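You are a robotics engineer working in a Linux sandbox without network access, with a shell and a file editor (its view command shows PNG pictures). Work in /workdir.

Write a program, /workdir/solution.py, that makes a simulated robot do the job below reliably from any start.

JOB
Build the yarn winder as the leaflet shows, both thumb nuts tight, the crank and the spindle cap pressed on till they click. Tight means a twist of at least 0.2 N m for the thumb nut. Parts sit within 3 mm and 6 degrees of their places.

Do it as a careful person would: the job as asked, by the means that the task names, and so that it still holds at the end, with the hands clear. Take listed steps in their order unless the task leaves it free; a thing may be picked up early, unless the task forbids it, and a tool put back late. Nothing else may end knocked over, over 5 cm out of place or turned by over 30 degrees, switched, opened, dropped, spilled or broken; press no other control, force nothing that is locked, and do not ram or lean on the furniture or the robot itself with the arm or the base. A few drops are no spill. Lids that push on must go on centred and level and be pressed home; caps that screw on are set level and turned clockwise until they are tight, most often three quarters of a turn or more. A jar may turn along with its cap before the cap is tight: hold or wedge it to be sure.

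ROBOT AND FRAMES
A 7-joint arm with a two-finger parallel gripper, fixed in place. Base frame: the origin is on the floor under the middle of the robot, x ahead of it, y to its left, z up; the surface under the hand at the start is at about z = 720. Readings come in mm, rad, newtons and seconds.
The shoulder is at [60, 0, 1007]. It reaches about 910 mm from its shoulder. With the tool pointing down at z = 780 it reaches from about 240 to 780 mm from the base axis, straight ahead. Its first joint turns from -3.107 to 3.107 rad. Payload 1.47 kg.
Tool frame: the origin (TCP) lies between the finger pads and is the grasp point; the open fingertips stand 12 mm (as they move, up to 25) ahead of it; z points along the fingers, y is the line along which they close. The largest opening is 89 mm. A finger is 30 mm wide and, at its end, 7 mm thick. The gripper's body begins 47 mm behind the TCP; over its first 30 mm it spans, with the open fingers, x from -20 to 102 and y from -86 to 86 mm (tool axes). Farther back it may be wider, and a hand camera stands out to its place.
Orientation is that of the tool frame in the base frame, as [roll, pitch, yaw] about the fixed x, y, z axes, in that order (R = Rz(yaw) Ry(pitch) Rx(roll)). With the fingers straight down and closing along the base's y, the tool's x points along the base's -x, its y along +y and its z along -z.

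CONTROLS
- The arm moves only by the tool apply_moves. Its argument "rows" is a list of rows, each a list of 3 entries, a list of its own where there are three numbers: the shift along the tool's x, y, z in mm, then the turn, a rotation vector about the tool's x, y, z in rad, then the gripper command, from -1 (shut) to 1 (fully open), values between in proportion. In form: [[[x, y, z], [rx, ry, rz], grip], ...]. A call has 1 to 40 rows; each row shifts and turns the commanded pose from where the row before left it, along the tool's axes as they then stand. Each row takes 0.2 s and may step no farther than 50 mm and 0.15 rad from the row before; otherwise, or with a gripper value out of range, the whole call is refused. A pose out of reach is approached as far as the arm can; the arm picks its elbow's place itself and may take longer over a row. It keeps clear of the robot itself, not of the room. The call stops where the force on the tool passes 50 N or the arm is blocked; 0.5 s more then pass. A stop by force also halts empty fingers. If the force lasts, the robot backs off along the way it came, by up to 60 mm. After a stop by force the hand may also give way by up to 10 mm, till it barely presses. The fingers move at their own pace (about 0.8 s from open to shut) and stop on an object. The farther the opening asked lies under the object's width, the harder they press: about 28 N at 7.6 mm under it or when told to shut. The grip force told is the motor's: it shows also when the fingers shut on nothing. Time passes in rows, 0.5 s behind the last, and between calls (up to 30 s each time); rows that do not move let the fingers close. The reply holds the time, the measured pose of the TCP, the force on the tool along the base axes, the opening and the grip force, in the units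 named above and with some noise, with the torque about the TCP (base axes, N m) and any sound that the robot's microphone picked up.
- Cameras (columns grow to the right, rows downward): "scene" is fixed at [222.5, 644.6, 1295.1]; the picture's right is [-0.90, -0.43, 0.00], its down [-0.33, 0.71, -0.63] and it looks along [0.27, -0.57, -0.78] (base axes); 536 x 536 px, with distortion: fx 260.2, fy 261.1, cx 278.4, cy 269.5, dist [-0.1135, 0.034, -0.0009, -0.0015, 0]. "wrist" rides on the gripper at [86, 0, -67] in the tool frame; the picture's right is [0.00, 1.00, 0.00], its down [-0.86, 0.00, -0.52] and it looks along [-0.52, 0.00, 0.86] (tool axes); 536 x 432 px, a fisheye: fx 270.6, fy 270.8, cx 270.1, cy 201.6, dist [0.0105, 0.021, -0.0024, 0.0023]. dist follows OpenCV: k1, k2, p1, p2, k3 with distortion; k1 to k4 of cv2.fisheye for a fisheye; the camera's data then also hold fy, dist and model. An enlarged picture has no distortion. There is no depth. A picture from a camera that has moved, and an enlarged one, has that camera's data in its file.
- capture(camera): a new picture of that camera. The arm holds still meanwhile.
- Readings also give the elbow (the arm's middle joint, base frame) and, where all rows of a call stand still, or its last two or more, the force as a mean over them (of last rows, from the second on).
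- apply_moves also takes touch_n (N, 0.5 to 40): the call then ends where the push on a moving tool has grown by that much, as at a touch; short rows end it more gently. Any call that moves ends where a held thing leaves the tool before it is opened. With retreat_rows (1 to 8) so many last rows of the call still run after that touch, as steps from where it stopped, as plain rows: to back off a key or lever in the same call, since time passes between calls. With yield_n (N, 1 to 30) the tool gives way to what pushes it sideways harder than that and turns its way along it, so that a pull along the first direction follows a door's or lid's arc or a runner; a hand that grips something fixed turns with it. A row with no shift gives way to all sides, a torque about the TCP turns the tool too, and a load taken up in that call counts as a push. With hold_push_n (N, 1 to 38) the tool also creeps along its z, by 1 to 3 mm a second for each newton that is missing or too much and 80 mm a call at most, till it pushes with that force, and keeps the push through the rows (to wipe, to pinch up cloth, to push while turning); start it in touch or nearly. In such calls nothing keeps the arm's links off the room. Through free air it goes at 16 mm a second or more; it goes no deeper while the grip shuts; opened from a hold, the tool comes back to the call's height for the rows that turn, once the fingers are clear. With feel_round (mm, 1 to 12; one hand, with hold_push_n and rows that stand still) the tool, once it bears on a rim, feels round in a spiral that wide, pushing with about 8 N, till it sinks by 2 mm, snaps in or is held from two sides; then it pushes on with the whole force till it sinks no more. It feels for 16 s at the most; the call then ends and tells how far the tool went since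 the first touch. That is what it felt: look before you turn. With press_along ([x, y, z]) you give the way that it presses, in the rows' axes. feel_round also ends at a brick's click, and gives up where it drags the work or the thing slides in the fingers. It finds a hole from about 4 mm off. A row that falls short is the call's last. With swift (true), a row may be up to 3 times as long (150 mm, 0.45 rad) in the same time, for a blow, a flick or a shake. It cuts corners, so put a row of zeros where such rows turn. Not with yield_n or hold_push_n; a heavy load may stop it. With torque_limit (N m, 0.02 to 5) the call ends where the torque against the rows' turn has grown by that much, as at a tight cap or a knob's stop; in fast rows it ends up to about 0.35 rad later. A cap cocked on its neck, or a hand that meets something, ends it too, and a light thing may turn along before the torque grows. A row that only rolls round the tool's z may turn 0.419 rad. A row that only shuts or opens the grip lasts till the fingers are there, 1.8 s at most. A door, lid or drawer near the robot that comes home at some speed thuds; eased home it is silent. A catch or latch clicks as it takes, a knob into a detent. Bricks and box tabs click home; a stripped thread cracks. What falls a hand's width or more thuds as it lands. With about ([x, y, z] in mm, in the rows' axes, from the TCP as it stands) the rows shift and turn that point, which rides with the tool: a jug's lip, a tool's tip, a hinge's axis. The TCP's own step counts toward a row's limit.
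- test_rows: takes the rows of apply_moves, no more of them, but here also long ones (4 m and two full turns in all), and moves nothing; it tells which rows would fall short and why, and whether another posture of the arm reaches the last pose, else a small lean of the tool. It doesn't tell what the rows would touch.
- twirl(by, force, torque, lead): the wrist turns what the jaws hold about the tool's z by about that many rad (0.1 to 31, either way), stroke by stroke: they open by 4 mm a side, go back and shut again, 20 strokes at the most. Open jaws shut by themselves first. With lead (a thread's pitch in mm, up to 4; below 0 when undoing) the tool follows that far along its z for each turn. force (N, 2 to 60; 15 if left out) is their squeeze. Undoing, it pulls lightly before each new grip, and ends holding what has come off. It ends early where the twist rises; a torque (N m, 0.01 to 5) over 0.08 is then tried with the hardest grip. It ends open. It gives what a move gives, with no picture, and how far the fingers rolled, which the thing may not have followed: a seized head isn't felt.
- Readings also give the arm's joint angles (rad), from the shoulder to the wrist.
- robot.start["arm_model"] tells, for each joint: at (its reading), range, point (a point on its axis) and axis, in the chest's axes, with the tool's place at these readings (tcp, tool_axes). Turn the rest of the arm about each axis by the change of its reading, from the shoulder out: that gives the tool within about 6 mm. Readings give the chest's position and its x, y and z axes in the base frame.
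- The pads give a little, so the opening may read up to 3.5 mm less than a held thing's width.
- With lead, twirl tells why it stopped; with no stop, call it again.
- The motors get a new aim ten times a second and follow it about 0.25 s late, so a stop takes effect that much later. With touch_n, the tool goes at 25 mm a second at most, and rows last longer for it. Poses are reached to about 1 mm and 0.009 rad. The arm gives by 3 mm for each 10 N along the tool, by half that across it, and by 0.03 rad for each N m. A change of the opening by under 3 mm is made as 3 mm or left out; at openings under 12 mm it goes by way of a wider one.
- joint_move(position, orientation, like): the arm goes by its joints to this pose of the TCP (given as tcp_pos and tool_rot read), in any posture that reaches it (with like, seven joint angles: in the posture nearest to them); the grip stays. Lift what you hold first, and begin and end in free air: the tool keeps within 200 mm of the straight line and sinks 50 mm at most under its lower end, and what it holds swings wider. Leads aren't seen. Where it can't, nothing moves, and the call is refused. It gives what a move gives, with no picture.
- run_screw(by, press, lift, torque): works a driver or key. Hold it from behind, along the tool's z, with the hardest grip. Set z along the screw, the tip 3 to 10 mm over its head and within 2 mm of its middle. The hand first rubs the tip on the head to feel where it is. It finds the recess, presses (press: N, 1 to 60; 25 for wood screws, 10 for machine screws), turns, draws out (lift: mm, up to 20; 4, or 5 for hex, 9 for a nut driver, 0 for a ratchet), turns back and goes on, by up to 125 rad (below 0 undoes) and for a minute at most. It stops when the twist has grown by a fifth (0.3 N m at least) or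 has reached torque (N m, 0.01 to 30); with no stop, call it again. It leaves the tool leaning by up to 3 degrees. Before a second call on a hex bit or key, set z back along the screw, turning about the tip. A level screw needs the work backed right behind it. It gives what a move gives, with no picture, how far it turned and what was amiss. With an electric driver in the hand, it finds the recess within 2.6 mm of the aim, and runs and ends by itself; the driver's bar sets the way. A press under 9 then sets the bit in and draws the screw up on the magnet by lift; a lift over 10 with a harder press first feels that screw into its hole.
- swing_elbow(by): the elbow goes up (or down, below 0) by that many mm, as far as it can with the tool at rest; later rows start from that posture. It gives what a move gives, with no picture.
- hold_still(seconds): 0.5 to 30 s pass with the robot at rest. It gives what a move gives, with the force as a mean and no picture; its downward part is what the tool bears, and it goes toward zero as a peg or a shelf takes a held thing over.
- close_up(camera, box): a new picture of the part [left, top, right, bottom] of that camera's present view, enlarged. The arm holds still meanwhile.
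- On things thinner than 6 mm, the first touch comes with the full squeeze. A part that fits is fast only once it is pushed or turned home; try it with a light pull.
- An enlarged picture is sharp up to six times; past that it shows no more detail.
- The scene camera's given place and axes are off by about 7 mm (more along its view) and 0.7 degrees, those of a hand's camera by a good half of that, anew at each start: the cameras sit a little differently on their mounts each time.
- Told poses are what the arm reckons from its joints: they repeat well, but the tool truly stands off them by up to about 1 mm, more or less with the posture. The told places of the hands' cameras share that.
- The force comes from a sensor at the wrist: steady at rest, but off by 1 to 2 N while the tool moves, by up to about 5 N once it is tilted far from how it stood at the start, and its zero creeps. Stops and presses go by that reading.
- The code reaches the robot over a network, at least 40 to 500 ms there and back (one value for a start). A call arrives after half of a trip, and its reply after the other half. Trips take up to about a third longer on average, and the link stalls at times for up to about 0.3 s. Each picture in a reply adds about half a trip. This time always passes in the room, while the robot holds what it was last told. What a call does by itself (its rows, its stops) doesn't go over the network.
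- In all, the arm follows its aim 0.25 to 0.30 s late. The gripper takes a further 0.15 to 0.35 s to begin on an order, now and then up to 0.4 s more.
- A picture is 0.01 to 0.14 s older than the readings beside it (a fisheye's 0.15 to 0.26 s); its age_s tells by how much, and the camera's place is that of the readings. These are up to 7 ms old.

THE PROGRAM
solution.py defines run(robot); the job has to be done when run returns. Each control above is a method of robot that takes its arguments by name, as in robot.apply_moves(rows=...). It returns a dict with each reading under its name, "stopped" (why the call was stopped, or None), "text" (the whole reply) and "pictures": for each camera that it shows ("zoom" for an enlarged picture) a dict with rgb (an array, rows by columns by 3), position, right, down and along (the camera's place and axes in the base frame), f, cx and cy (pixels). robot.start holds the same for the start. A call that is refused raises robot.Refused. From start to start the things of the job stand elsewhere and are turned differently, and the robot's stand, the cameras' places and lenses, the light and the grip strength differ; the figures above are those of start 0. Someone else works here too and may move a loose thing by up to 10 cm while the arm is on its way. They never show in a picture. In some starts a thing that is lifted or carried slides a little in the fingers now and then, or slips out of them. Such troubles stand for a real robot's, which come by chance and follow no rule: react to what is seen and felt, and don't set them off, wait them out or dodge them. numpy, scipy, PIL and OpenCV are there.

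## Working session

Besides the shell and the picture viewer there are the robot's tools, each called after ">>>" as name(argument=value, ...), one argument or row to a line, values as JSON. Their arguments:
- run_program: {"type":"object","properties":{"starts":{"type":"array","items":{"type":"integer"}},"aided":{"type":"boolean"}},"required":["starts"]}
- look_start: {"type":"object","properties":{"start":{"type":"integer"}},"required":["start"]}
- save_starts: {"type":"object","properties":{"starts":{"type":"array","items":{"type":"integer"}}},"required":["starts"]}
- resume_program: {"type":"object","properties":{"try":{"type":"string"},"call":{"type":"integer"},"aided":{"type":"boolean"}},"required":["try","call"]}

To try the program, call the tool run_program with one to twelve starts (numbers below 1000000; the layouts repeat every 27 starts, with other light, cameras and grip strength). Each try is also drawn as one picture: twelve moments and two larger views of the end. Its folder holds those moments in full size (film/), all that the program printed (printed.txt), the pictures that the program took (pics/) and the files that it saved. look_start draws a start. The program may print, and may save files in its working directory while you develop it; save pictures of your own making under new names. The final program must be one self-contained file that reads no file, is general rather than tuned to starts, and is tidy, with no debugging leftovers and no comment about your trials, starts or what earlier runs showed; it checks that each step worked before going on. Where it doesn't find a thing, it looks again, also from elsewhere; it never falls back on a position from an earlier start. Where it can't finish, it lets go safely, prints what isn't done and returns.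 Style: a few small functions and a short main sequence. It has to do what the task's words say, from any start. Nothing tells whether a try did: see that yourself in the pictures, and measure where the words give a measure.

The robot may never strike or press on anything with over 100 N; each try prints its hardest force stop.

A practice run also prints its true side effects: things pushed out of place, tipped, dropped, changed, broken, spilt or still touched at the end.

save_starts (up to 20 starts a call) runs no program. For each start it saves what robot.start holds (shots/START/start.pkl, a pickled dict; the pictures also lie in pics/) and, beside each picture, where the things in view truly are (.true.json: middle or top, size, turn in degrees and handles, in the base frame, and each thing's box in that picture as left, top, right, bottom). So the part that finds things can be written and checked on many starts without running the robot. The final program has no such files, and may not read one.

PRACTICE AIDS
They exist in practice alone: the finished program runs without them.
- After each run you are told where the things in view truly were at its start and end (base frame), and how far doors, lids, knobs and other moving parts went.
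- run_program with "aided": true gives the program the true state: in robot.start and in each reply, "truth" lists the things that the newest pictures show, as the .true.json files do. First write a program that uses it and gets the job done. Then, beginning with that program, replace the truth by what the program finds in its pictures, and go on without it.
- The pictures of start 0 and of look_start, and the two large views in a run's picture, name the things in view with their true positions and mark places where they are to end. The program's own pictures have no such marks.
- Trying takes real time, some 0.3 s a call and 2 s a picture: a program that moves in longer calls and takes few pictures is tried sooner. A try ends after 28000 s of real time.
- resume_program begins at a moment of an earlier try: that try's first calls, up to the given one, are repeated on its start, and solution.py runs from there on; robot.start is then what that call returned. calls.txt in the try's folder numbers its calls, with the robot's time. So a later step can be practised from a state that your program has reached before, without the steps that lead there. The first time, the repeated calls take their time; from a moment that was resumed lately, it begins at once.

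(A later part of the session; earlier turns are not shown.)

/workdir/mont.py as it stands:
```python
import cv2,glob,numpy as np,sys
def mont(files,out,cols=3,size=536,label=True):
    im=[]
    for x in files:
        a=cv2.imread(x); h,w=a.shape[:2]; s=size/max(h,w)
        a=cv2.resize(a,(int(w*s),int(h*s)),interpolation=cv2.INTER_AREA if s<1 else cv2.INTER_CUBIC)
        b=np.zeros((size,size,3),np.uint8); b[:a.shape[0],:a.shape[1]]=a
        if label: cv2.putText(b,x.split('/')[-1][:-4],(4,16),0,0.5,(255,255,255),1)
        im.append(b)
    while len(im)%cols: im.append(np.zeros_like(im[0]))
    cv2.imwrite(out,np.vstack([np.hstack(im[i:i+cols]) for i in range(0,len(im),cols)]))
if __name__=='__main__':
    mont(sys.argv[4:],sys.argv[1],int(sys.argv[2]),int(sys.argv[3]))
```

>>> run_program(
  starts=[27,30,45,46,47,48,49,28],
)

```text
start 27: the program ran to its end; ended at 1903 s after 842 calls; force stops 0; side effects: none; picture: runs/027_start27/film.png
truly, at the start (base frame, mm): red gear middle [400.0, 322.0, 747.0], turned -25.0 degrees; blue gear middle [290.0, 551.0, 735.0], turned -170.0 degrees; spindle gear middle [664.0, 314.0, 796.0], turned 104.0 degrees; gear bridge middle [222.0, 347.0, 734.0], turned -51.0 degrees; cone platter middle [467.0, 171.0, 729.0], turned -134.0 degrees; winding cone middle [585.0, 429.0, 761.0], turned -2.0 degrees; tall yarn guide middle [614.0, 106.0, 794.0], turned 13.0 degrees; short yarn guide middle [556.0, 92.0, 772.0], turned 13.0 degrees; thumb nut middle [253.0, 495.0, 727.0], turned 48.0 degrees; thumb nut middle [503.0, 490.0, 727.0], turned 111.0 degrees; winder crank middle [364.0, 592.0, 730.0], turned -57.0 degrees; spindle cap middle [691.0, 183.0, 729.0], turned -101.0 degrees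; guide block middle [585.0, 99.0, 732.0], turned -77.0 degrees; bridge rest middle [222.0, 347.0, 725.0], turned -51.0 degrees
truly, at the end (base frame, mm): red gear middle [406.0, 463.0, 772.0], turned 19.0 degrees; blue gear middle [454.0, 416.0, 760.0], turned -180.0 degrees; spindle gear middle [484.0, 386.0, 821.0], turned 105.0 degrees; gear bridge middle [442.0, 428.0, 762.0], turned -45.0 degrees; cone platter middle [484.0, 386.0, 797.0], turned -104.0 degrees; winding cone middle [484.0, 386.0, 847.0], turned -2.0 degrees; tall yarn guide middle [575.0, 338.0, 792.0], turned -45.0 degrees; short yarn guide middle [533.0, 295.0, 770.0], turned -45.0 degrees; thumb nut middle [520.0, 350.0, 773.0], turned 51.0 degrees; thumb nut middle [364.0, 506.0, 773.0], turned 101.0 degrees; winder crank middle [390.0, 447.0, 808.0], turned -45.0 degrees; spindle cap middle [484.0, 386.0, 898.0], turned -70.0 degrees; guide block middle [584.0, 99.0, 732.0], turned -77.0 degrees
spindle gear: it slipped from the fingers
The yarn winder is built.

start 30: the program ran to its end; ended at 1590 s after 813 calls; force stops 0; side effects: none; picture: runs/027_start30/film.png
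truly, at the start (base frame, mm): red gear middle [271.0, 495.0, 747.0], turned -121.0 degrees; blue gear middle [358.0, 583.0, 735.0], turned 163.0 degrees; spindle gear middle [571.0, 209.0, 796.0], turned 9.0 degrees; gear bridge middle [377.0, 307.0, 734.0], turned -46.0 degrees; cone platter middle [629.0, 20.0, 729.0], turned -132.0 degrees; winding cone middle [772.0, 218.0, 761.0], turned 130.0 degrees; tall yarn guide middle [597.0, 135.0, 794.0], turned 47.0 degrees; short yarn guide middle [556.0, 91.0, 772.0], turned 47.0 degrees; thumb nut middle [507.0, 180.0, 727.0], turned -65.0 degrees; thumb nut middle [362.0, 199.0, 727.0], turned -155.0 degrees; winder crank middle [412.0, 392.0, 730.0], turned -80.0 degrees; spindle cap middle [673.0, 238.0, 729.0], turned 159.0 degrees; guide block middle [577.0, 113.0, 732.0], turned -43.0 degrees; bridge rest middle [377.0, 307.0, 725.0], turned -46.0 degrees
truly, at the end (base frame, mm): red gear middle [477.0, 463.0, 772.0], turned -71.0 degrees; blue gear middle [524.0, 416.0, 760.0], turned 136.0 degrees; gear bridge middle [512.0, 428.0, 762.0], turned -45.0 degrees; cone platter middle [554.0, 386.0, 797.0], turned -84.0 degrees; winding cone middle [554.0, 386.0, 847.0], turned 159.0 degrees; tall yarn guide middle [646.0, 338.0, 792.0], turned 135.0 degrees; short yarn guide middle [603.0, 295.0, 770.0], turned 135.0 degrees; thumb nut middle [435.0, 506.0, 773.0], turned -43.0 degrees; thumb nut middle [590.0, 350.0, 773.0], turned -110.0 degrees; winder crank middle [461.0, 446.0, 808.0], turned -42.0 degrees; spindle cap middle [554.0, 386.0, 898.0], turned -177.0 degrees; leaflet middle [690.0, 657.0, 853.0], turned -44.0 degrees; bridge rest middle [377.0, 308.0, 725.0], turned -46.0 degrees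; yellow braiding bobbin middle [273.0, 723.0, 738.0], turned -45.0 degrees
cone platter: it slipped from the fingers
The yarn winder is built.

start 45: the program ran to its end; ended at 1622 s after 874 calls; force stops 0; side effects: none; picture: runs/027_start45/film.png
truly, at the start (base frame, mm): red gear middle [232.0, 455.0, 747.0], turned 62.0 degrees; blue gear middle [413.0, 591.0, 735.0], turned -44.0 degrees; spindle gear middle [598.0, -42.0, 796.0], turned 62.0 degrees; gear bridge middle [424.0, 204.0, 734.0], turned -53.0 degrees; cone platter middle [656.0, 146.0, 729.0], turned -31.0 degrees; winding cone middle [740.0, 228.0, 761.0], turned -16.0 degrees; tall yarn guide middle [591.0, 64.0, 794.0], turned 50.0 degrees; short yarn guide middle [552.0, 18.0, 772.0], turned 50.0 degrees; thumb nut middle [566.0, 450.0, 727.0], turned 162.0 degrees; thumb nut middle [531.0, 205.0, 727.0], turned -20.0 degrees; winder crank middle [692.0, 52.0, 730.0], turned -148.0 degrees; spindle cap middle [376.0, 344.0, 729.0], turned 154.0 degrees; guide block middle [572.0, 41.0, 732.0], turned -40.0 degrees
truly, at the end (base frame, mm): red gear middle [477.0, 393.0, 772.0], turned 71.0 degrees; blue gear middle [524.0, 346.0, 760.0], turned -67.0 degrees; gear bridge middle [513.0, 357.0, 762.0], turned -45.0 degrees; cone platter middle [554.0, 315.0, 797.0], turned 28.0 degrees; winding cone middle [554.0, 316.0, 847.0], turned -2.0 degrees; tall yarn guide middle [646.0, 267.0, 792.0], turned 135.0 degrees; short yarn guide middle [603.0, 225.0, 770.0], turned 135.0 degrees; thumb nut middle [435.0, 435.0, 773.0], turned -57.0 degrees; thumb nut middle [590.0, 280.0, 773.0], turned 26.0 degrees; winder crank middle [462.0, 376.0, 808.0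], turned -43.0 degrees; spindle cap middle [554.0, 315.0, 898.0], turned 136.0 degrees; guide block middle [571.0, 41.0, 732.0], turned -40.0 degrees; bridge rest middle [424.0, 204.0, 725.0], turned -53.0 degrees; leaflet middle [739.0, 486.0, 853.0], turned -40.0 degrees
The yarn winder is built.

start 46: the program ran to its end; ended at 1630 s after 892 calls; force stops 0; side effects: none; picture: runs/027_start46/film.png
truly, at the start (base frame, mm): red gear middle [206.0, 524.0, 747.0], turned -15.0 degrees; blue gear middle [394.0, 633.0, 735.0], turned -132.0 degrees; spindle gear middle [491.0, 134.0, 796.0], turned -147.0 degrees; gear bridge middle [375.0, 312.0, 734.0], turned -44.0 degrees; cone platter middle [537.0, 214.0, 729.0], turned -45.0 degrees; winding cone middle [608.0, 52.0, 761.0], turned 33.0 degrees; tall yarn guide middle [691.0, 215.0, 794.0], turned 28.0 degrees; short yarn guide middle [639.0, 186.0, 772.0], turned 28.0 degrees; thumb nut middle [346.0, 247.0, 727.0], turned 87.0 degrees; thumb nut middle [344.0, 590.0, 727.0], turned 63.0 degrees; winder crank middle [332.0, 496.0, 730.0], turned 175.0 degrees; spindle cap middle [768.0, 133.0, 729.0], turned -153.0 degrees; blue braiding bobbin middle [106.0, 573.0, 738.0], turned -45.0 degrees; red braiding bobbin middle [53.0, 626.0, 738.0], turned -45.0 degrees; green braiding bobbin middle [167.0, 617.0, 738.0], turned -45.0 degrees; yellow braiding bobbin middle [114.0, 670.0, 738.0], turned -45.0 degrees
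truly, at the end (base frame, mm): red gear middle [477.0, 463.0, 772.0], turned -46.0 degrees; blue gear middle [524.0, 416.0, 760.0], turned -159.0 degrees; spindle gear middle [554.0, 386.0, 821.0], turned -101.0 degrees; gear bridge middle [513.0, 428.0, 762.0], turned -45.0 degrees; cone platter middle [554.0, 386.0, 797.0], turned 121.0 degrees; winding cone middle [554.0, 386.0, 847.0], turned 61.0 degrees; tall yarn guide middle [646.0, 338.0, 792.0], turned 135.0 degrees; short yarn guide middle [603.0, 295.0, 770.0], turned 135.0 degrees; thumb nut middle [435.0, 506.0, 773.0], turned 75.0 degrees; thumb nut middle [590.0, 350.0, 773.0], turned 78.0 degrees; winder crank middle [461.0, 447.0, 808.0], turned -45.0 degrees; spindle cap middle [554.0, 386.0, 898.0], turned 177.0 degrees; guide block middle [664.0, 200.0, 732.0], turned -62.0 degrees; bridge rest middle [375.0, 312.0, 725.0], turned -44.0 degrees
The yarn winder is built.

start 47: the program ran to its end; ended at 1397 s after 782 calls; force stops 0; side effects: none; picture: runs/027_start47/film.png
truly, at the start (base frame, mm): red gear middle [233.0, 418.0, 747.0], turned 49.0 degrees; blue gear middle [407.0, 528.0, 735.0], turned 58.0 degrees; spindle gear middle [813.0, 116.0, 796.0], turned 127.0 degrees; gear bridge middle [415.0, 167.0, 734.0], turned -43.0 degrees; cone platter middle [580.0, 113.0, 729.0], turned -45.0 degrees; winding cone middle [714.0, 99.0, 761.0], turned -176.0 degrees; tall yarn guide middle [650.0, 6.0, 794.0], turned 18.0 degrees; short yarn guide middle [593.0, -13.0, 772.0], turned 18.0 degrees; thumb nut middle [675.0, 336.0, 727.0], turned -150.0 degrees; thumb nut middle [752.0, 218.0, 727.0], turned -122.0 degrees; winder crank middle [538.0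, 189.0, 730.0], turned 0.0 degrees; spindle cap middle [791.0, 40.0, 729.0], turned -9.0 degrees; bridge rest middle [415.0, 167.0, 725.0], turned -43.0 degrees; leaflet middle [749.0, 457.0, 853.0], turned -43.0 degrees; green braiding bobbin middle [203.0, 511.0, 738.0], turned -45.0 degrees; red braiding bobbin middle [247.0, 573.0, 738.0], turned -45.0 degrees
truly, at the end (base frame, mm): red gear middle [513.0, 357.0, 772.0], turned 32.0 degrees; blue gear middle [560.0, 310.0, 760.0], turned 46.0 degrees; spindle gear middle [590.0, 280.0, 821.0], turned 133.0 degrees; gear bridge middle [549.0, 321.0, 762.0], turned -45.0 degrees; cone platter middle [590.0, 280.0, 797.0], turned 105.0 degrees; winding cone middle [590.0, 280.0, 847.0], turned -161.0 degrees; tall yarn guide middle [681.0, 231.0, 792.0], turned 135.0 degrees; short yarn guide middle [638.0, 189.0, 770.0], turned 135.0 degrees; thumb nut middle [626.0, 244.0, 773.0], turned -86.0 degrees; thumb nut middle [470.0, 400.0, 773.0], turned -120.0 degrees; winder crank middle [496.0, 341.0, 808.0], turned -45.0 degrees; spindle cap middle [590.0, 280.0, 898.0], turned -113.0 degrees; guide block middle [622.0, -3.0, 732.0], turned -72.0 degrees; leaflet middle [749.0, 457.0, 853.0], turned -43.0 degrees; bridge rest middle [415.0, 167.0, 725.0], turned -43.0 degrees
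The yarn winder is built.

start 48: the program ran to its end; ended at 805 s after 413 calls; force stops 0; side effects: none; picture: runs/027_start48/film.png
truly, at the start (base frame, mm): red gear middle [170.0, 426.0, 747.0], turned -39.0 degrees; blue gear middle [525.0, 518.0, 735.0], turned 56.0 degrees; spindle gear middle [762.0, 255.0, 796.0], turned -78.0 degrees; gear bridge middle [364.0, 223.0, 734.0], turned -45.0 degrees; cone platter middle [559.0, 116.0, 729.0], turned -51.0 degrees; winding cone middle [669.0, 342.0, 761.0], turned -166.0 degrees; tall yarn guide middle [722.0, 106.0, 794.0], turned 19.0 degrees; short yarn guide middle [665.0, 87.0, 772.0], turned 19.0 degrees; thumb nut middle [337.0, 166.0, 727.0], turned 16.0 degrees; thumb nut middle [616.0, 395.0, 727.0], turned 8.0 degrees; winder crank middle [460.0, 242.0, 730.0], turned 161.0 degrees; spindle cap middle [385.0, 288.0, 729.0], turned -164.0 degrees; blue braiding bobbin middle [106.0, 502.0, 738.0], turned -45.0 degrees; green braiding bobbin middle [167.0, 547.0, 738.0], turned -45.0 degrees; red braiding bobbin middle [53.0, 555.0, 738.0], turned -45.0 degrees; yellow braiding bobbin middle [114.0, 600.0, 738.0], turned -45.0 degrees
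truly, at the end (base frame, mm): red gear middle [477.0, 393.0, 772.0], turned -70.0 degrees; blue gear middle [524.0, 346.0, 760.0], turned -22.0 degrees; spindle gear middle [555.0, 315.0, 821.0], turned -46.0 degrees; gear bridge middle [513.0, 357.0, 762.0], turned -45.0 degrees; cone platter middle [559.0, 116.0, 729.0], turned -51.0 degrees; winding cone middle [669.0, 342.0, 761.0], turned -166.0 degrees; tall yarn guide middle [722.0, 106.0, 794.0], turned 19.0 degrees; short yarn guide middle [665.0, 87.0, 772.0], turned 19.0 degrees; thumb nut middle [435.0, 435.0, 773.0], turned 6.0 degrees; thumb nut middle [628.0, 353.0, 727.0], turned 74.0 degrees; winder crank middle [460.0, 242.0, 730.0], turned 161.0 degrees; spindle cap middle [385.0, 288.0, 729.0], turned -164.0 degrees; leaflet middle [728.0, 540.0, 853.0], turned -43.0 degrees; guide block middle [694.0, 97.0, 732.0], turned -71.0 degrees; bridge rest middle [364.0, 223.0, 725.0], turned -45.0 degrees
right thumb nut: it slipped from the fingers
right thumb nut: there is no way to grasp it
right thumb nut: there is no way to grasp it
right thumb nut: there is no way to grasp it
right thumb nut: there is no way to grasp it
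Stopped: the right thumb nut could not be fitted. Not done: right thumb nut, winder crank, cone platter, winding cone, spindle cap, tall yarn guide, short yarn guide.

start 49: the program ran to its end; ended at 807 s after 282 calls; force stops 0; side effects: none; picture: runs/027_start49/film.png
truly, at the start (base frame, mm): red gear middle [179.0, 470.0, 747.0], turned 131.0 degrees; blue gear middle [443.0, 636.0, 735.0], turned 59.0 degrees; spindle gear middle [800.0, 362.0, 796.0], turned -146.0 degrees; gear bridge middle [314.0, 328.0, 734.0], turned -49.0 degrees; cone platter middle [520.0, 284.0, 729.0], turned -140.0 degrees; winding cone middle [549.0, 542.0, 761.0], turned -125.0 degrees; tall yarn guide middle [565.0, 196.0, 794.0], turned 72.0 degrees; short yarn guide middle [546.0, 139.0, 772.0], turned 72.0 degrees; thumb nut middle [348.0, 582.0, 727.0], turned -132.0 degrees; thumb nut middle [230.0, 618.0, 727.0], turned -123.0 degrees; winder crank middle [651.0, 284.0, 730.0], turned 150.0 degrees; spindle cap middle [669.0, 188.0, 729.0], turned 86.0 degrees; guide block middle [556.0, 168.0, 732.0], turned -18.0 degrees; bridge rest middle [314.0, 328.0, 725.0], turned -49.0 degrees
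truly, at the end (base frame, mm): red gear middle [442.0, 498.0, 772.0], turned 96.0 degrees; blue gear middle [184.0, 491.0, 737.0], turned 89.0 degrees; spindle gear middle [800.0, 362.0, 796.0], turned -146.0 degrees; gear bridge middle [314.0, 328.0, 734.0], turned -49.0 degrees; cone platter middle [520.0, 284.0, 729.0], turned -140.0 degrees; winding cone middle [549.0, 542.0, 761.0], turned -125.0 degrees; tall yarn guide middle [565.0, 196.0, 794.0], turned 72.0 degrees; short yarn guide middle [546.0, 139.0, 772.0], turned 72.0 degrees; thumb nut middle [348.0, 582.0, 727.0], turned -132.0 degrees; thumb nut middle [230.0, 618.0, 727.0], turned -123.0 degrees; winder crank middle [651.0, 284.0, 730.0], turned 150.0 degrees; spindle cap middle [669.0, 188.0, 729.0], turned 86.0 degrees; green braiding bobbin middle [132.0, 653.0, 738.0], turned -45.0 degrees; blue braiding bobbin middle [71.0, 608.0, 738.0], turned -45.0 degrees; yellow braiding bobbin middle [79.0, 706.0, 738.0], turned -45.0 degrees; red braiding bobbin middle [18.0, 661.0, 738.0], turned -45.0 degrees
blue gear: it slipped from the fingers
blue gear: it is nowhere to be seen
blue gear: it is nowhere to be seen
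blue gear: it is nowhere to be seen
blue gear: it is nowhere to be seen
Stopped: the blue gear could not be fitted. Not done: blue gear, spindle gear, gear bridge, left thumb nut, right thumb nut, winder crank, cone platter, winding cone, spindle cap, tall yarn guide, short yarn guide.

start 28: the program ran to its end; ended at 1964 s after 1023 calls; force stops 0; side effects: none; picture: runs/027_start28/film.png
truly, at the start (base frame, mm): red gear middle [224.0, 439.0, 747.0], turned 139.0 degrees; blue gear middle [546.0, 528.0, 735.0], turned 144.0 degrees; spindle gear middle [637.0, 452.0, 796.0], turned 21.0 degrees; gear bridge middle [362.0, 308.0, 734.0], turned -40.0 degrees; cone platter middle [835.0, 284.0, 729.0], turned -95.0 degrees; winding cone middle [565.0, 202.0, 761.0], turned 168.0 degrees; tall yarn guide middle [685.0, 161.0, 794.0], turned 50.0 degrees; short yarn guide middle [646.0, 115.0, 772.0], turned 50.0 degrees; thumb nut middle [393.0, 666.0, 727.0], turned 3.0 degrees; thumb nut middle [679.0, 294.0, 727.0], turned 114.0 degrees; winder crank middle [466.0, 335.0, 740.0], turned 44.0 degrees; spindle cap middle [516.0, 267.0, 729.0], turned 127.0 degrees; bridge rest middle [362.0, 308.0, 725.0], turned -40.0 degrees; guide block middle [665.0, 138.0, 732.0], turned -40.0 degrees
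truly, at the end (base frame, mm): red gear middle [477.0, 463.0, 772.0], turned 147.0 degrees; blue gear middle [524.0, 416.0, 760.0], turned -134.0 degrees; spindle gear middle [554.0, 386.0, 821.0], turned 15.0 degrees; gear bridge middle [513.0, 428.0, 762.0], turned -45.0 degrees; cone platter middle [554.0, 386.0, 797.0], turned 10.0 degrees; winding cone middle [555.0, 386.0, 847.0], turned -162.0 degrees; tall yarn guide middle [646.0, 337.0, 792.0], turned 135.0 degrees; short yarn guide middle [603.0, 295.0, 770.0], turned 136.0 degrees; thumb nut middle [435.0, 506.0, 773.0], turned -16.0 degrees; thumb nut middle [590.0, 350.0, 773.0], turned 75.0 degrees; winder crank middle [461.0, 447.0, 808.0], turned -45.0 degrees; spindle cap middle [554.0, 386.0, 898.0], turned 143.0 degrees; guide block middle [665.0, 137.0, 732.0], turned -40.0 degrees; bridge rest middle [362.0, 308.0, 725.0], turned -40.0 degrees
right thumb nut: it does not come tight
The yarn winder is built.
```

```bash
cd /workdir && python3 brief.py 027; cat show.sh lg.sh; grep -n "left the tool" runs/027_start48/log.txt runs/027_start49/log.txt | cut -c1-250
```

```text
027_start27 |red c2 g0 =-0.7 |blue c4 g-0 =-1.1 |spindle c2 SLIP UT ID.64@0 |spindle c2 g-0 =-1.3 |bridge c6 g-0 =-0.1 |left c8 g6 =5.7 P.31 =-0.4 |right c6 g7 =5.7 P.03 P.08 P.02 P.05 P.38 =-0.2 |crank:- |crank c24 l4/4 g0 |crank:- |crank c26 l62/-30 g-0 |crank c4 g11 g1 SNAP =-1.2 |platter c15 l40/40 g-2 =-1.2 |cone c3 g0 =-1.1 |cap c4 g2 SNAP =0.2 |tall c3 g-1 =-0.6 |short c3 g15 g16 g-0 =-0.6 
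027_start28 |red c2 g-0 =0.5 |blue c5 g-1 =-0.5 |spindle c3 l10/10 g0 =0.5 |bridge c8 g17 g1 =-0.1 |left c7 l10/10 g6 =5.8 P.32 =-0.2 |right c6 g6 =6.2 P.21 P.20 P.21 =0.3 P.14 P.20 P.28 =-0.2 |crank c5 g3 =1.7 SNAP PH =-0.3 |platter c15 l40/40 g101 g101 g0 =-0.3 |cone c2 g0 =-0.3 |cap c4 g2 SNAP =0.1 |tall c3 g0 =-0.9 |short c3 l10/10 g1 =-0.1 
027_start30 |red c3 s11 g0 =-0.5 |blue c4 g0 =-0.5 |spindle c2 g0 =-0.7 |bridge c6 g0 =-0.0 |left c4 g6 =5.8 P.03 P.31 =-0.4 |right c6 g6 =5.9 P.27 P.31 =0.0 |crank:- |crank c27 l2/2 g-1 |crank:- |crank c26 l62/-30 g-0 |crank c4 g12 g13 g12 FR SNAP =0.0 |platter c22 l-20/-20 THUD SLIP UT ID.52@0 |platter c24 l-30/-30 g-0 =-1.6 |cone c4 l10/10 g-1 =-0.7 |cap c4 g1 SNAP =0.7 |tall c2 g0 =-0.9 |short c2 g-0 =-0.7 =-0.1 
027_start45 |red c3 g1 =-0.4 |blue c4 g0 =-0.0 |spindle c2 g0 =-0.4 |bridge c7 g0 =-0.4 |left c6 g6 =5.8 P.25 P.29 =-0.3 |right c6 g10 g10 g9 FR =5.6 P.03 P.03 P.02 P.18 P.32 =-0.5 |crank:- |crank c23 l4/4 g-0 |crank:- |crank c26 l62/-30 g-0 |crank c4 g10 g1 =2.0 SNAP PH =-0.1 |platter c15 l40/40 g100 g-1 =-1.3 |cone c3 l10/10 g1 =-0.6 |cap c4 g2 SNAP =0.3 |tall c2 g0 =0.1 |short c2 g0 =-0.6 
027_start46 |red c3 g-0 =0.1 |blue c5 l10/10 g0 =-0.2 |spindle c2 g-1 =-0.4 |bridge c8 g29 g15 g17 g17 FR =0.1 |left c4 g8 g8 g8 FR =5.9 P.26 P.33 =-0.2 |right c6 g6 =5.4 P.05 P.05 P.03 P.27 P.31 =-0.3 |crank:- |crank c28 l-42/50 g-1 |crank c4 g12 g11 g12 FR SNAP =0.5 |platter c15 l40/40 g99 g-2 =-1.8 |cone c2 g81 g82 g82 FR g-0 =-0.8 |cap c12 l-10/-10 g9 g1 SNAP =0.0 |tall c3 g15 g-1 =-0.2 |short c3 g13 g-1 =-0.2 
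027_start47 |red c2 s6 g0 =-0.2 |blue c4 g-0 =-0.5 |spindle c4 l20/20 g0 =-1.5 |bridge c8 g-0 =0.2 |left c6 l10/10 g6 =6.3 P.03 P.32 =-1.0 |right c9 l10/10 g7 =6.1 P.00 P.00 P.31 =-0.1 |crank:- |crank c24 l-4/-4 g-0 |crank:- |crank c26 l52/-40 g-0 |crank c4 g1 SNAP =0.5 |platter c15 l40/40 g-0 =-1.4 |cone c2 g0 =-0.5 |cap c9 l-10/-10 g2 SNAP =0.6 |tall c3 g0 =-0.4 |short c3 g2 =-0.5 
027_start48 |red c2 g24 g-1 =0.4 |blue c4 g23 g-1 =0.3 |spindle c4 l10/10 g-0 =0.1 |bridge c8 g0 =0.2 |left c4 g8 g5 =6.1 P.00 P.01 P.30 =-0.0 |right c7 THUD SLIP UT ID.82@0 |right:- FAILED 
027_start49 |red c2 g0 =-0.5 |blue c5 l10/10 SLIP UT ID.01@0 ID.12@117 ID.19@132 ID.01@132 UT ID.01@0 ID.64@132 |blue:- |blue c19 l-3/-2 s15 g1 UT ID.23@122 ID.05@136 UT ID.01@0 ID.11@132 ID.01@132 UT ID.01@0 ID.12@135 ID.07@143 FAILED 
#!/bin/bash
# show.sh run from-pattern [lines] [width]
sed -n "/$2/,\$p" /workdir/runs/$1*/log.txt | grep -v " test " | sed -E "s/; the commanded pose[^{]*//; s/, 'stopped in row[^}]*\}//; s/\{'stopped in row[^}]*\}//; s/\('q', .*//; s/ apply / /; s/'press_along': \[[^]]*\]//; s/the force on the tool changed by as much as was asked/TOUCH/; s/ T \[[^]]*\]//" | head -${3:-40} | cut -c1-${4:-170}
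#!/bin/bash
# lg.sh run pattern before after
sed -E "s/; the commanded pose.*//; s/\{'stopped in row[^}]*\}//; s/\('q', //; s/ apply / /; s/the force on the tool changed by as much as was asked/TOUCH/; s/fit_resting/rest/" /workdir/runs/$1*/log.txt | grep -v " test " | grep -E -B${3:-0} -A${4:-0} "$2" | cut -c1-${5:-190}
runs/027_start48/log.txt:347:  #367 _follow2<approach apply 29  t697 (608.3 356.9 875.7 h-22.8 l0.3) F [0.2, 0.7, 0.2] T [-0.11, 0.0, 0.01] w 0.0 stopped in row 11: the held thing left the tool; the commanded pose is now the measured one {'heard': 't
runs/027_start49/log.txt:67:  #81 _follow2<approach apply 8  t157 (475.5 500.3 859.4 h60.2 l10.1) F [-0.4, -0.2, -0.7] T [0.03, -0.07, -0.02] w 0.0 stopped in row 6: the held thing left the tool; the commanded pose is now the measured one {'stopped i
```

View /workdir/runs/027_start48/film.png

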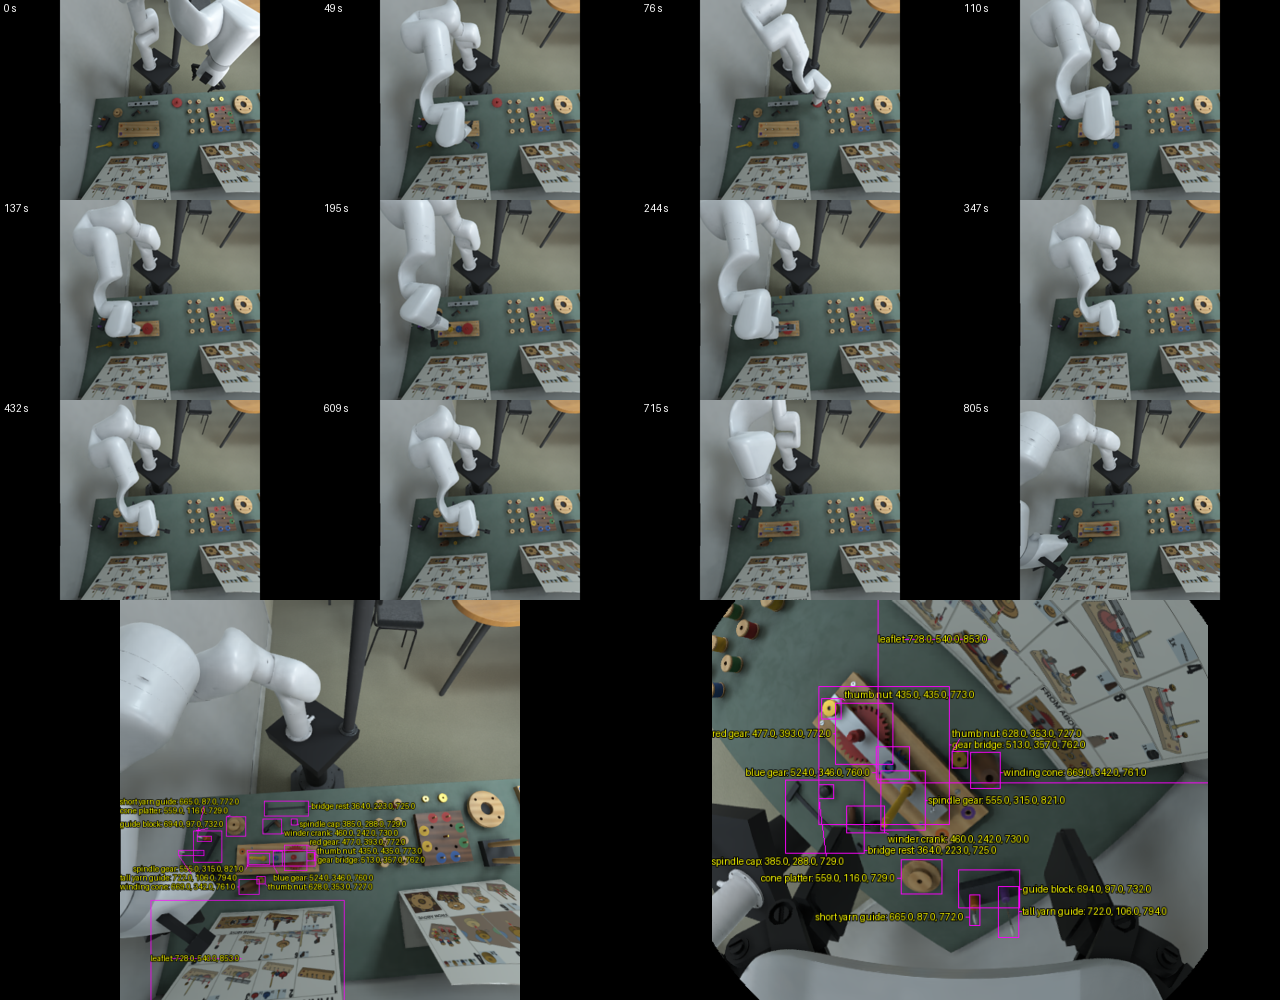

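View /workdir/runs/027_start49/film.png

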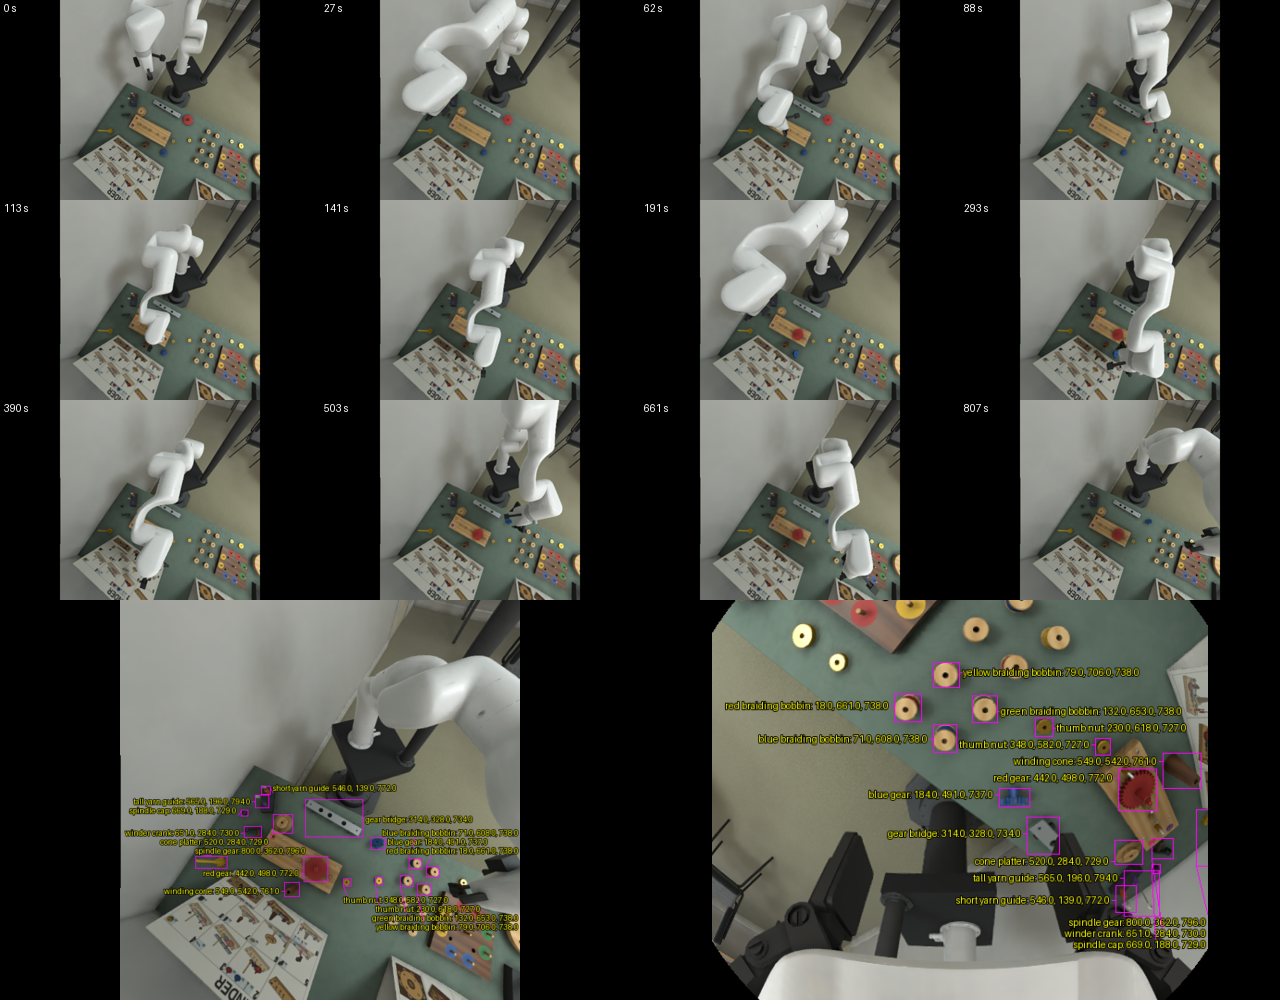

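```bash
cd /workdir && ./lg.sh 027_start49 "IDENT|PLAN|HELD|GAP|fit[0-9]+ |AT |SLIP|left the|heard" 0 0 170 | sed -n '22,90p'; cat tmp/ids.py; cat tmp/lib.py
```

```text
  fit12 put_on base [-0.36 -0.19 -0.12] sup 0.83 [476.88 462.24 719.96]
--
GAP red gear [0.15 0.73 0.08]
--
  fit13 best_fit red gear [-0. -0. -0. -0. -0. -0.] sup 0.71 [441.7  497.78 744.53]
  fit14 best_fit red gear [ 0.   -0.   -0.    0.01 -0.   -0.01] sup 0.71 [441.71 497.76 744.52]
AT red gear -0.5 [-50.13  -0.08  24.45] tilt 0
--
  fit15 best_fit blue gear [ 0.   -0.   11.18 -0.   -0.   -0.21] sup 0.88 [442.08 635.34 720.02]
AT blue gear inf [-147.     97.58   -0.06] tilt 0
PLAN blue gear ('5.0', 18, '(441.4 633.4 759.8 h70.0 l10.0)', '(487.8 449.0 784.9 h56.3 l10.0)')
--
  fit16 still_there blue gear [ 0.51 -0.12 16.8  -0.   -0.    0.11] sup 0.80 [442.58 635.22 720.04]
--
  fit17 still_there blue gear [-0.32 -0.1  12.01  0.   -0.   -0.16] sup 0.79 [442.27 635.12 720.05]
--
  #81 _follow2<approach 8  t157 (475.5 500.3 859.4 h60.2 l10.1) F [-0.4, -0.2, -0.7] T [0.03, -0.07, -0.02] w 0.0 stopped in row 6: the held thing left the tool
--
  fit18 best_fit blue gear [-0.96 -1.57  2.11  0.   -0.   -0.01] sup 0.19 [478.37 498.95 720.  ]
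  fit19 best_fit blue gear [-2.93  1.26  1.1   0.12  0.15 44.38] sup 0.28 [473.72 504.88 724.97]
IDENT blue gear [476.18 501.37 720.  ] [479.33 500.53 720.  ] tilt 0 0.01
--
  fit20 best_fit blue gear [ -7.99   0.89   0.34   0.    -0.   -12.17] sup 0.15 [486.8  625.05 746.06]
  fit21 best_fit blue gear [-1.3   0.15 -4.63 -0.12 -0.03 10.75] sup 0.14 [496.86 622.73 735.43]
  fit22 best_fit blue gear [-3.42  0.79 11.85  0.07 -0.03 37.27] sup 0.19 [489.64 626.41 765.74]
  fit23 best_fit blue gear [-0.    0.01  0.17 -0.    0.    0.72] sup 0.22 [490.38 627.8  756.49]
IDENT blue gear [492.24 621.43 746.06] [493.77 626.23 753.15] tilt 117 0.12
--
  fit24 best_fit blue gear [ -0.14   2.35  -1.88   0.     0.   -88.29] sup 0.13 [503.92 621.51 746.06]
  fit25 best_fit blue gear [-0.07 -0.05 -0.23  0.    0.   -2.36] sup 0.17 [504.06 621.38 742.81]
  fit26 best_fit blue gear [ -2.25   2.87  -7.05   0.03  -0.1  -44.88] sup 0.15 [500.03 622.64 733.52]
  fit27 best_fit blue gear [ 0.1  -0.68  2.05 -0.06  0.01  5.63] sup 0.22 [501.28 620.73 732.59]
  fit28 best_fit blue gear [ 2.19 -0.75 -0.   -0.06 -0.07 72.2 ] sup 0.22 [501.23 620.99 732.69]
--
  fit29 best_fit blue gear [ 0.03 -0.04 -2.85 -0.   -0.    0.39] sup 0.17 [501.93 616.21 731.92]
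  fit30 best_fit blue gear [ 0.53  0.3   1.82 -0.   -0.05  2.25] sup 0.22 [504.69 624.   748.88]
  fit31 best_fit blue gear [  0.2   -0.37   2.77  -0.    -0.06 -17.17] sup 0.24 [503.7  622.8  750.49]
  fit32 best_fit blue gear [-0.    0.   -0.14  0.   -0.   -0.17] sup 0.23 [503.72 622.82 750.61]
IDENT blue gear [510.24 639.43 746.06] [503.7  622.8  750.49] tilt 132 0.19
--
  fit33 best_fit blue gear [ -1.97   1.83  -0.67  -0.    -0.   -54.23] sup 0.04 [186.36 807.26 746.06]
  fit34 best_fit blue gear [-5.97  2.22 -8.31 -0.1   0.15  1.14] sup 0.08 [184.36 808.3  738.81]
IDENT blue gear [192.24 795.43 746.06] [188.15 804.85 746.06] tilt 132 0.01
--
  fit35 best_fit blue gear [-4.55 -2.32 -1.86  0.   -0.    0.03] sup 0.27 [467.52 468.14 720.08]
  fit36 best_fit blue gear [ 2.3   5.06 -1.48 -0.16  0.09 -3.3 ] sup 0.35 [473.12 466.26 720.21]
IDENT blue gear [477.24 462.43 720.08] [472.07 470.46 720.08] tilt 0 0.01
--
  fit37 best_fit blue gear [ -2.36   1.06   1.72  -0.    -0.   -49.03] sup 0.14 [493.48 625.6  746.06]
  fit38 best_fit blue gear [-2.24  2.43  2.03 -0.08  0.08 16.37] sup 0.16 [486.12 630.02 757.7 ]
  fit39 best_fit blue gear [-0.32  1.12 -1.72 -0.03  0.08 54.72] sup 0.14 [487.38 628.85 757.24]
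  fit40 best_fit blue gear [ 2.42  0.75 -2.72  0.05 -0.15  0.12] sup 0.36 [485.22 625.99 756.63]
  fit41 best_fit blue gear [ 0.    0.   -0.01  0.   -0.    0.27] sup 0.63 [485.86 626.03 753.9 ]
IDENT blue gear [492.24 621.43 746.06] [485.85 626.05 753.91] tilt 132 0.64
AT blue gear inf [-109.45  121.92   33.83] tilt 132
PLAN blue gear None
PLAN blue gear None
PLAN blue gear None
PLAN blue gear None
PLAN blue gear None
PLAN blue gear None
PLAN blue gear None
PLAN blue gear None
PLAN blue gear None
PLAN blue gear None
PLAN blue gear None
PLAN blue gear ('19.4', 53, '(482.6 625.9 759.8 h-30.4 l-3.8)', '(183.3 472.1 752.1 h90.0 l-2.0)')
--
  fit42 still_there blue gear [-0.03  0.    3.84 -0.   -0.    6.94] sup 0.57 [485.81 625.97 753.92]
"""ids.py run... : re-run the identify cases of runs offline"""
exec(open('/workdir/tmp/lib.py').read())
BY = {p.name: p for p in STEPS}
def cases(run):
    lines = open(glob.glob(f'/workdir/runs/{run}*/log.txt')[0]).read().split('\n'); call = 0; k = 0
    room0, wide, V = room_of(run); take_stock(room0, wide); stock = dict(room0.things); clutter = room0.clutter.copy()
    for l in lines:
        m = re.match(r'  #(\d+)', l)
        if m: call = int(m.group(1))
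        if l.startswith('IDENT'):
            part = BY[l[6:l.index('[')].strip()]; num = [float(x) for x in re.findall(r'-?\d+\.?\d*', l)]
            vs = [v for v in V if v.who == 'close_look' and v.call <= call + 2][-2:]
            room0.things = dict(stock); room0.clutter = clutter.copy()
            for p in STEPS[:STEPS.index(part)]: room0.things[p] = p.shape, room0.base @ p.seat
            room0.handled = set(STEPS[:STEPS.index(part) + 1])
            k += 1
            yield k, room0, part, vs, num
def show(vs, room, part, pose, text):
    ims = [draw(v, part.shape, pose, others=room.others(part)) for v in vs]
    cv2.putText(ims[0], text, (4, 30), 0, 1, (255, 255, 255), 2); return ims
if __name__ == '__main__':
    ims = []
    for arg in sys.argv[1:]:
        run, _, sel = arg.partition(':'); sel = [int(x) for x in sel.split(',')] if sel else None
        for k, room, part, vs, num in cases(run):
            if sel and k not in sel: continue
            t = time.time()
            # the guess: where both views look
            A = [np.eye(3) - np.outer(v.pose[:3, 2], v.pose[:3, 2]) for v in vs]
            c = np.linalg.solve(sum(A), sum(a @ v.pose[:3, 3] for a, v in zip(A, vs)))
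            guess = shift(*num[:3]) if part in SQUAT else shift(*c[:2] - middle(part, fallen(part)[0])[:2], TABLE) @ fallen(part)[0]
            pose, sup = explain(vs, room, part, guess); tilt = np.arccos(np.clip(pose[2, 2], -1, 1)) / DEG
            flag = '' if norm(pose[:3, 3] - num[3:6]) < 2 else '  <<<<'
            print(run, k, part.name, 'old', num[3:], 'new', pose[:3, 3].round(1), '%.0f %.2f' % (tilt, sup), '%.0fs' % (time.time() - t), flag, flush=True)
            if sel: ims += show(vs, room, part, pose, '%s %d %.2f' % (run[-2:], k, sup))
    if ims: sheet(ims, 6, 280)
exec(open('/workdir/dev.py').read())
import re
def room_of(run):
    V = load_views(run); wide = [v for v in V if v.who == 'overview' and v.fisheye][:3]
    mount = inv(V[-1].told) @ V[-1].pose
    for v in wide: v.pose = v.told @ mount
    l = [x for x in open(glob.glob(f'/workdir/runs/{run}*/log.txt')[0]) if x.startswith('CAL')][-1]
    b = np.array(re.findall(r'-?\d+\.?\d*', l)[:6], float)
    return Room(shift(*b[:3]) @ turn(z=b[5]*DEG)), wide, V
def room_at(run, part):
    room, wide, V = room_of(run); take_stock(room, wide)
    for p in STEPS[:STEPS.index(part)]: room.things[p] = p.shape, room.base @ p.seat
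    room.handled = set(STEPS[:STEPS.index(part) + 1])
    return room, V
class FakeArm:
    aim = tool((400, 300, 1000), .6)
    def can_follow(self, poses): return True
```

```bash
cd /workdir && ./lg.sh 027_start49 "IDENT|PLAN|HELD|GAP|fit[0-9]+ |AT |SLIP|left the|heard" 0 0 170 | grep -v '^--' | sed -n '72,130p'; cd runs/027_start49 && python3 ../../mont.py /workdir/tmp/a.png 6 260 fit019.jpg fit023.jpg fit032.jpg fit041.jpg fit043.jpg fit04[4-9].jpg fit05[0-9].jpg fit06[0-2].jpg
```

```text
HELD blue gear [ 1.76  0.14 14.97 -2.5  45.31 19.2 ]
GAP blue gear [-0.66 -1.65  1.26]
  fit45 best_fit blue gear [ -2.21   2.66  -4.33  -0.    -0.   132.01] sup 0.18 [179.93 480.25 746.06]
  fit46 best_fit blue gear [-2.3   2.85 13.38 -0.01  0.1  13.18] sup 0.18 [183.65 481.63 773.41]
  fit47 best_fit blue gear [-2.29 -1.09 -2.62  0.   -0.04 12.16] sup 0.20 [179.16 478.65 744.42]
  fit48 best_fit blue gear [ -0.88   0.49   0.53   0.04   0.03 -16.26] sup 0.21 [180.26 478.75 746.11]
  fit49 best_fit blue gear [ 4.28 -3.94 -4.98 -0.03  0.05  0.37] sup 0.20 [188.15 472.75 731.29]
IDENT blue gear [174.24 480.43 746.06] [183.46 476.47 735.87] tilt 122 0.23
  fit50 best_fit blue gear [ -3.82   0.26  -4.01  -0.    -0.   -69.67] sup 0.09 [ 69.75 604.09 746.05]
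  fit51 best_fit blue gear [ 1.8   0.91  0.81 -0.32 -0.17 51.34] sup 0.10 [ 52.47 609.45 737.86]
  fit52 best_fit blue gear [-0.03  0.04 -0.06 -0.    0.    7.82] sup 0.19 [ 63.1  605.26 753.03]
  fit53 best_fit blue gear [ 1.28 -1.07 -1.15  0.   -0.   -0.77] sup 0.18 [ 65.34 605.81 752.47]
IDENT blue gear [ 81.24 594.43 746.06] [ 63.03 605.28 753.05] tilt 136 0.05
  fit54 best_fit blue gear [-4.25 -2.28  0.82  0.   -0.    0.02] sup 0.25 [467.55 468.06 720.08]
  fit55 best_fit blue gear [ 3.1   4.6  -1.29 -0.18  0.06  0.36] sup 0.34 [472.87 467.81 719.98]
IDENT blue gear [477.24 462.43 720.08] [471.8  470.34 720.08] tilt 0 0.01
  fit56 best_fit blue gear [ 0.01 -0.03  0.11  0.   -0.    2.26] sup 0.17 [180.5  473.54 746.07]
  fit57 best_fit blue gear [ 0.02  0.01 -0.04  0.    0.    1.75] sup 0.21 [178.03 478.62 741.95]
  fit58 best_fit blue gear [ 4.98 -4.01 -6.78  0.08  0.08 38.78] sup 0.14 [189.29 465.55 738.55]
IDENT blue gear [174.24 480.43 746.06] [180.48 473.59 746.07] tilt 132 0.11
  fit59 best_fit blue gear [  -1.16    1.39   -0.35   -0.      0.   -106.38] sup 0.05 [185.14 807.52 746.06]
  fit60 best_fit blue gear [ -2.83   3.47  -6.49  -0.03   0.   -40.39] sup 0.03 [184.06 808.17 741.8 ]
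IDENT blue gear [192.24 795.43 746.06] [185.85 805.03 746.06] tilt 132 0.01
  fit61 best_fit blue gear [-2.53 -3.08 -1.13  0.   -0.    0.02] sup 0.22 [466.53 464.29 720.08]
  fit62 best_fit blue gear [ 2.21  5.75 -2.   -0.12  0.07 -2.18] sup 0.38 [473.25 467.98 720.04]
IDENT blue gear [477.24 462.43 720.08] [469.06 467.37 720.08] tilt 0 0.01
  fit63 best_fit blue gear [ 0.23 -0.39  1.92 -0.    0.   15.99] sup 0.17 [180.98 473.05 746.06]
  fit64 best_fit blue gear [ 1.47 -2.35 -0.    0.09  0.14 77.46] sup 0.16 [179.61 477.11 746.59]
  fit65 best_fit blue gear [ 2.17 -2.48 -5.64  0.11  0.16 79.23] sup 0.16 [189.81 465.42 736.82]
  fit66 best_fit blue gear [-0.1  -3.02 -3.18  0.04  0.1  23.96] sup 0.19 [185.49 467.79 744.34]
IDENT blue gear [174.24 480.43 746.06] [185.24 469.54 742.5 ] tilt 135 0.12
  fit67 best_fit blue gear [ 3.35 -7.61 -1.15 -0.    0.   17.89] sup 0.13 [ 80.78 605.77 746.06]
  fit68 best_fit blue gear [ -0.61  -5.72  13.51  -0.12   0.01 -37.54] sup 0.13 [ 76.97 617.24 759.23]
  fit69 best_fit blue gear [ 0.2  -0.15 -0.86 -0.04  0.01  9.03] sup 0.16 [ 80.79 605.48 734.68]
  fit70 best_fit blue gear [ 0.66 -0.36 -4.13 -0.07 -0.   48.3 ] sup 0.15 [ 78.88 606.2  733.46]
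  fit71 best_fit blue gear [  0.08   0.1   -0.03  -0.02   0.01 -54.37] sup 0.16 [ 80.07 605.05 735.31]
IDENT blue gear [ 84.24 594.43 746.06] [ 78.18 605.32 737.47] tilt 143 0.07
```

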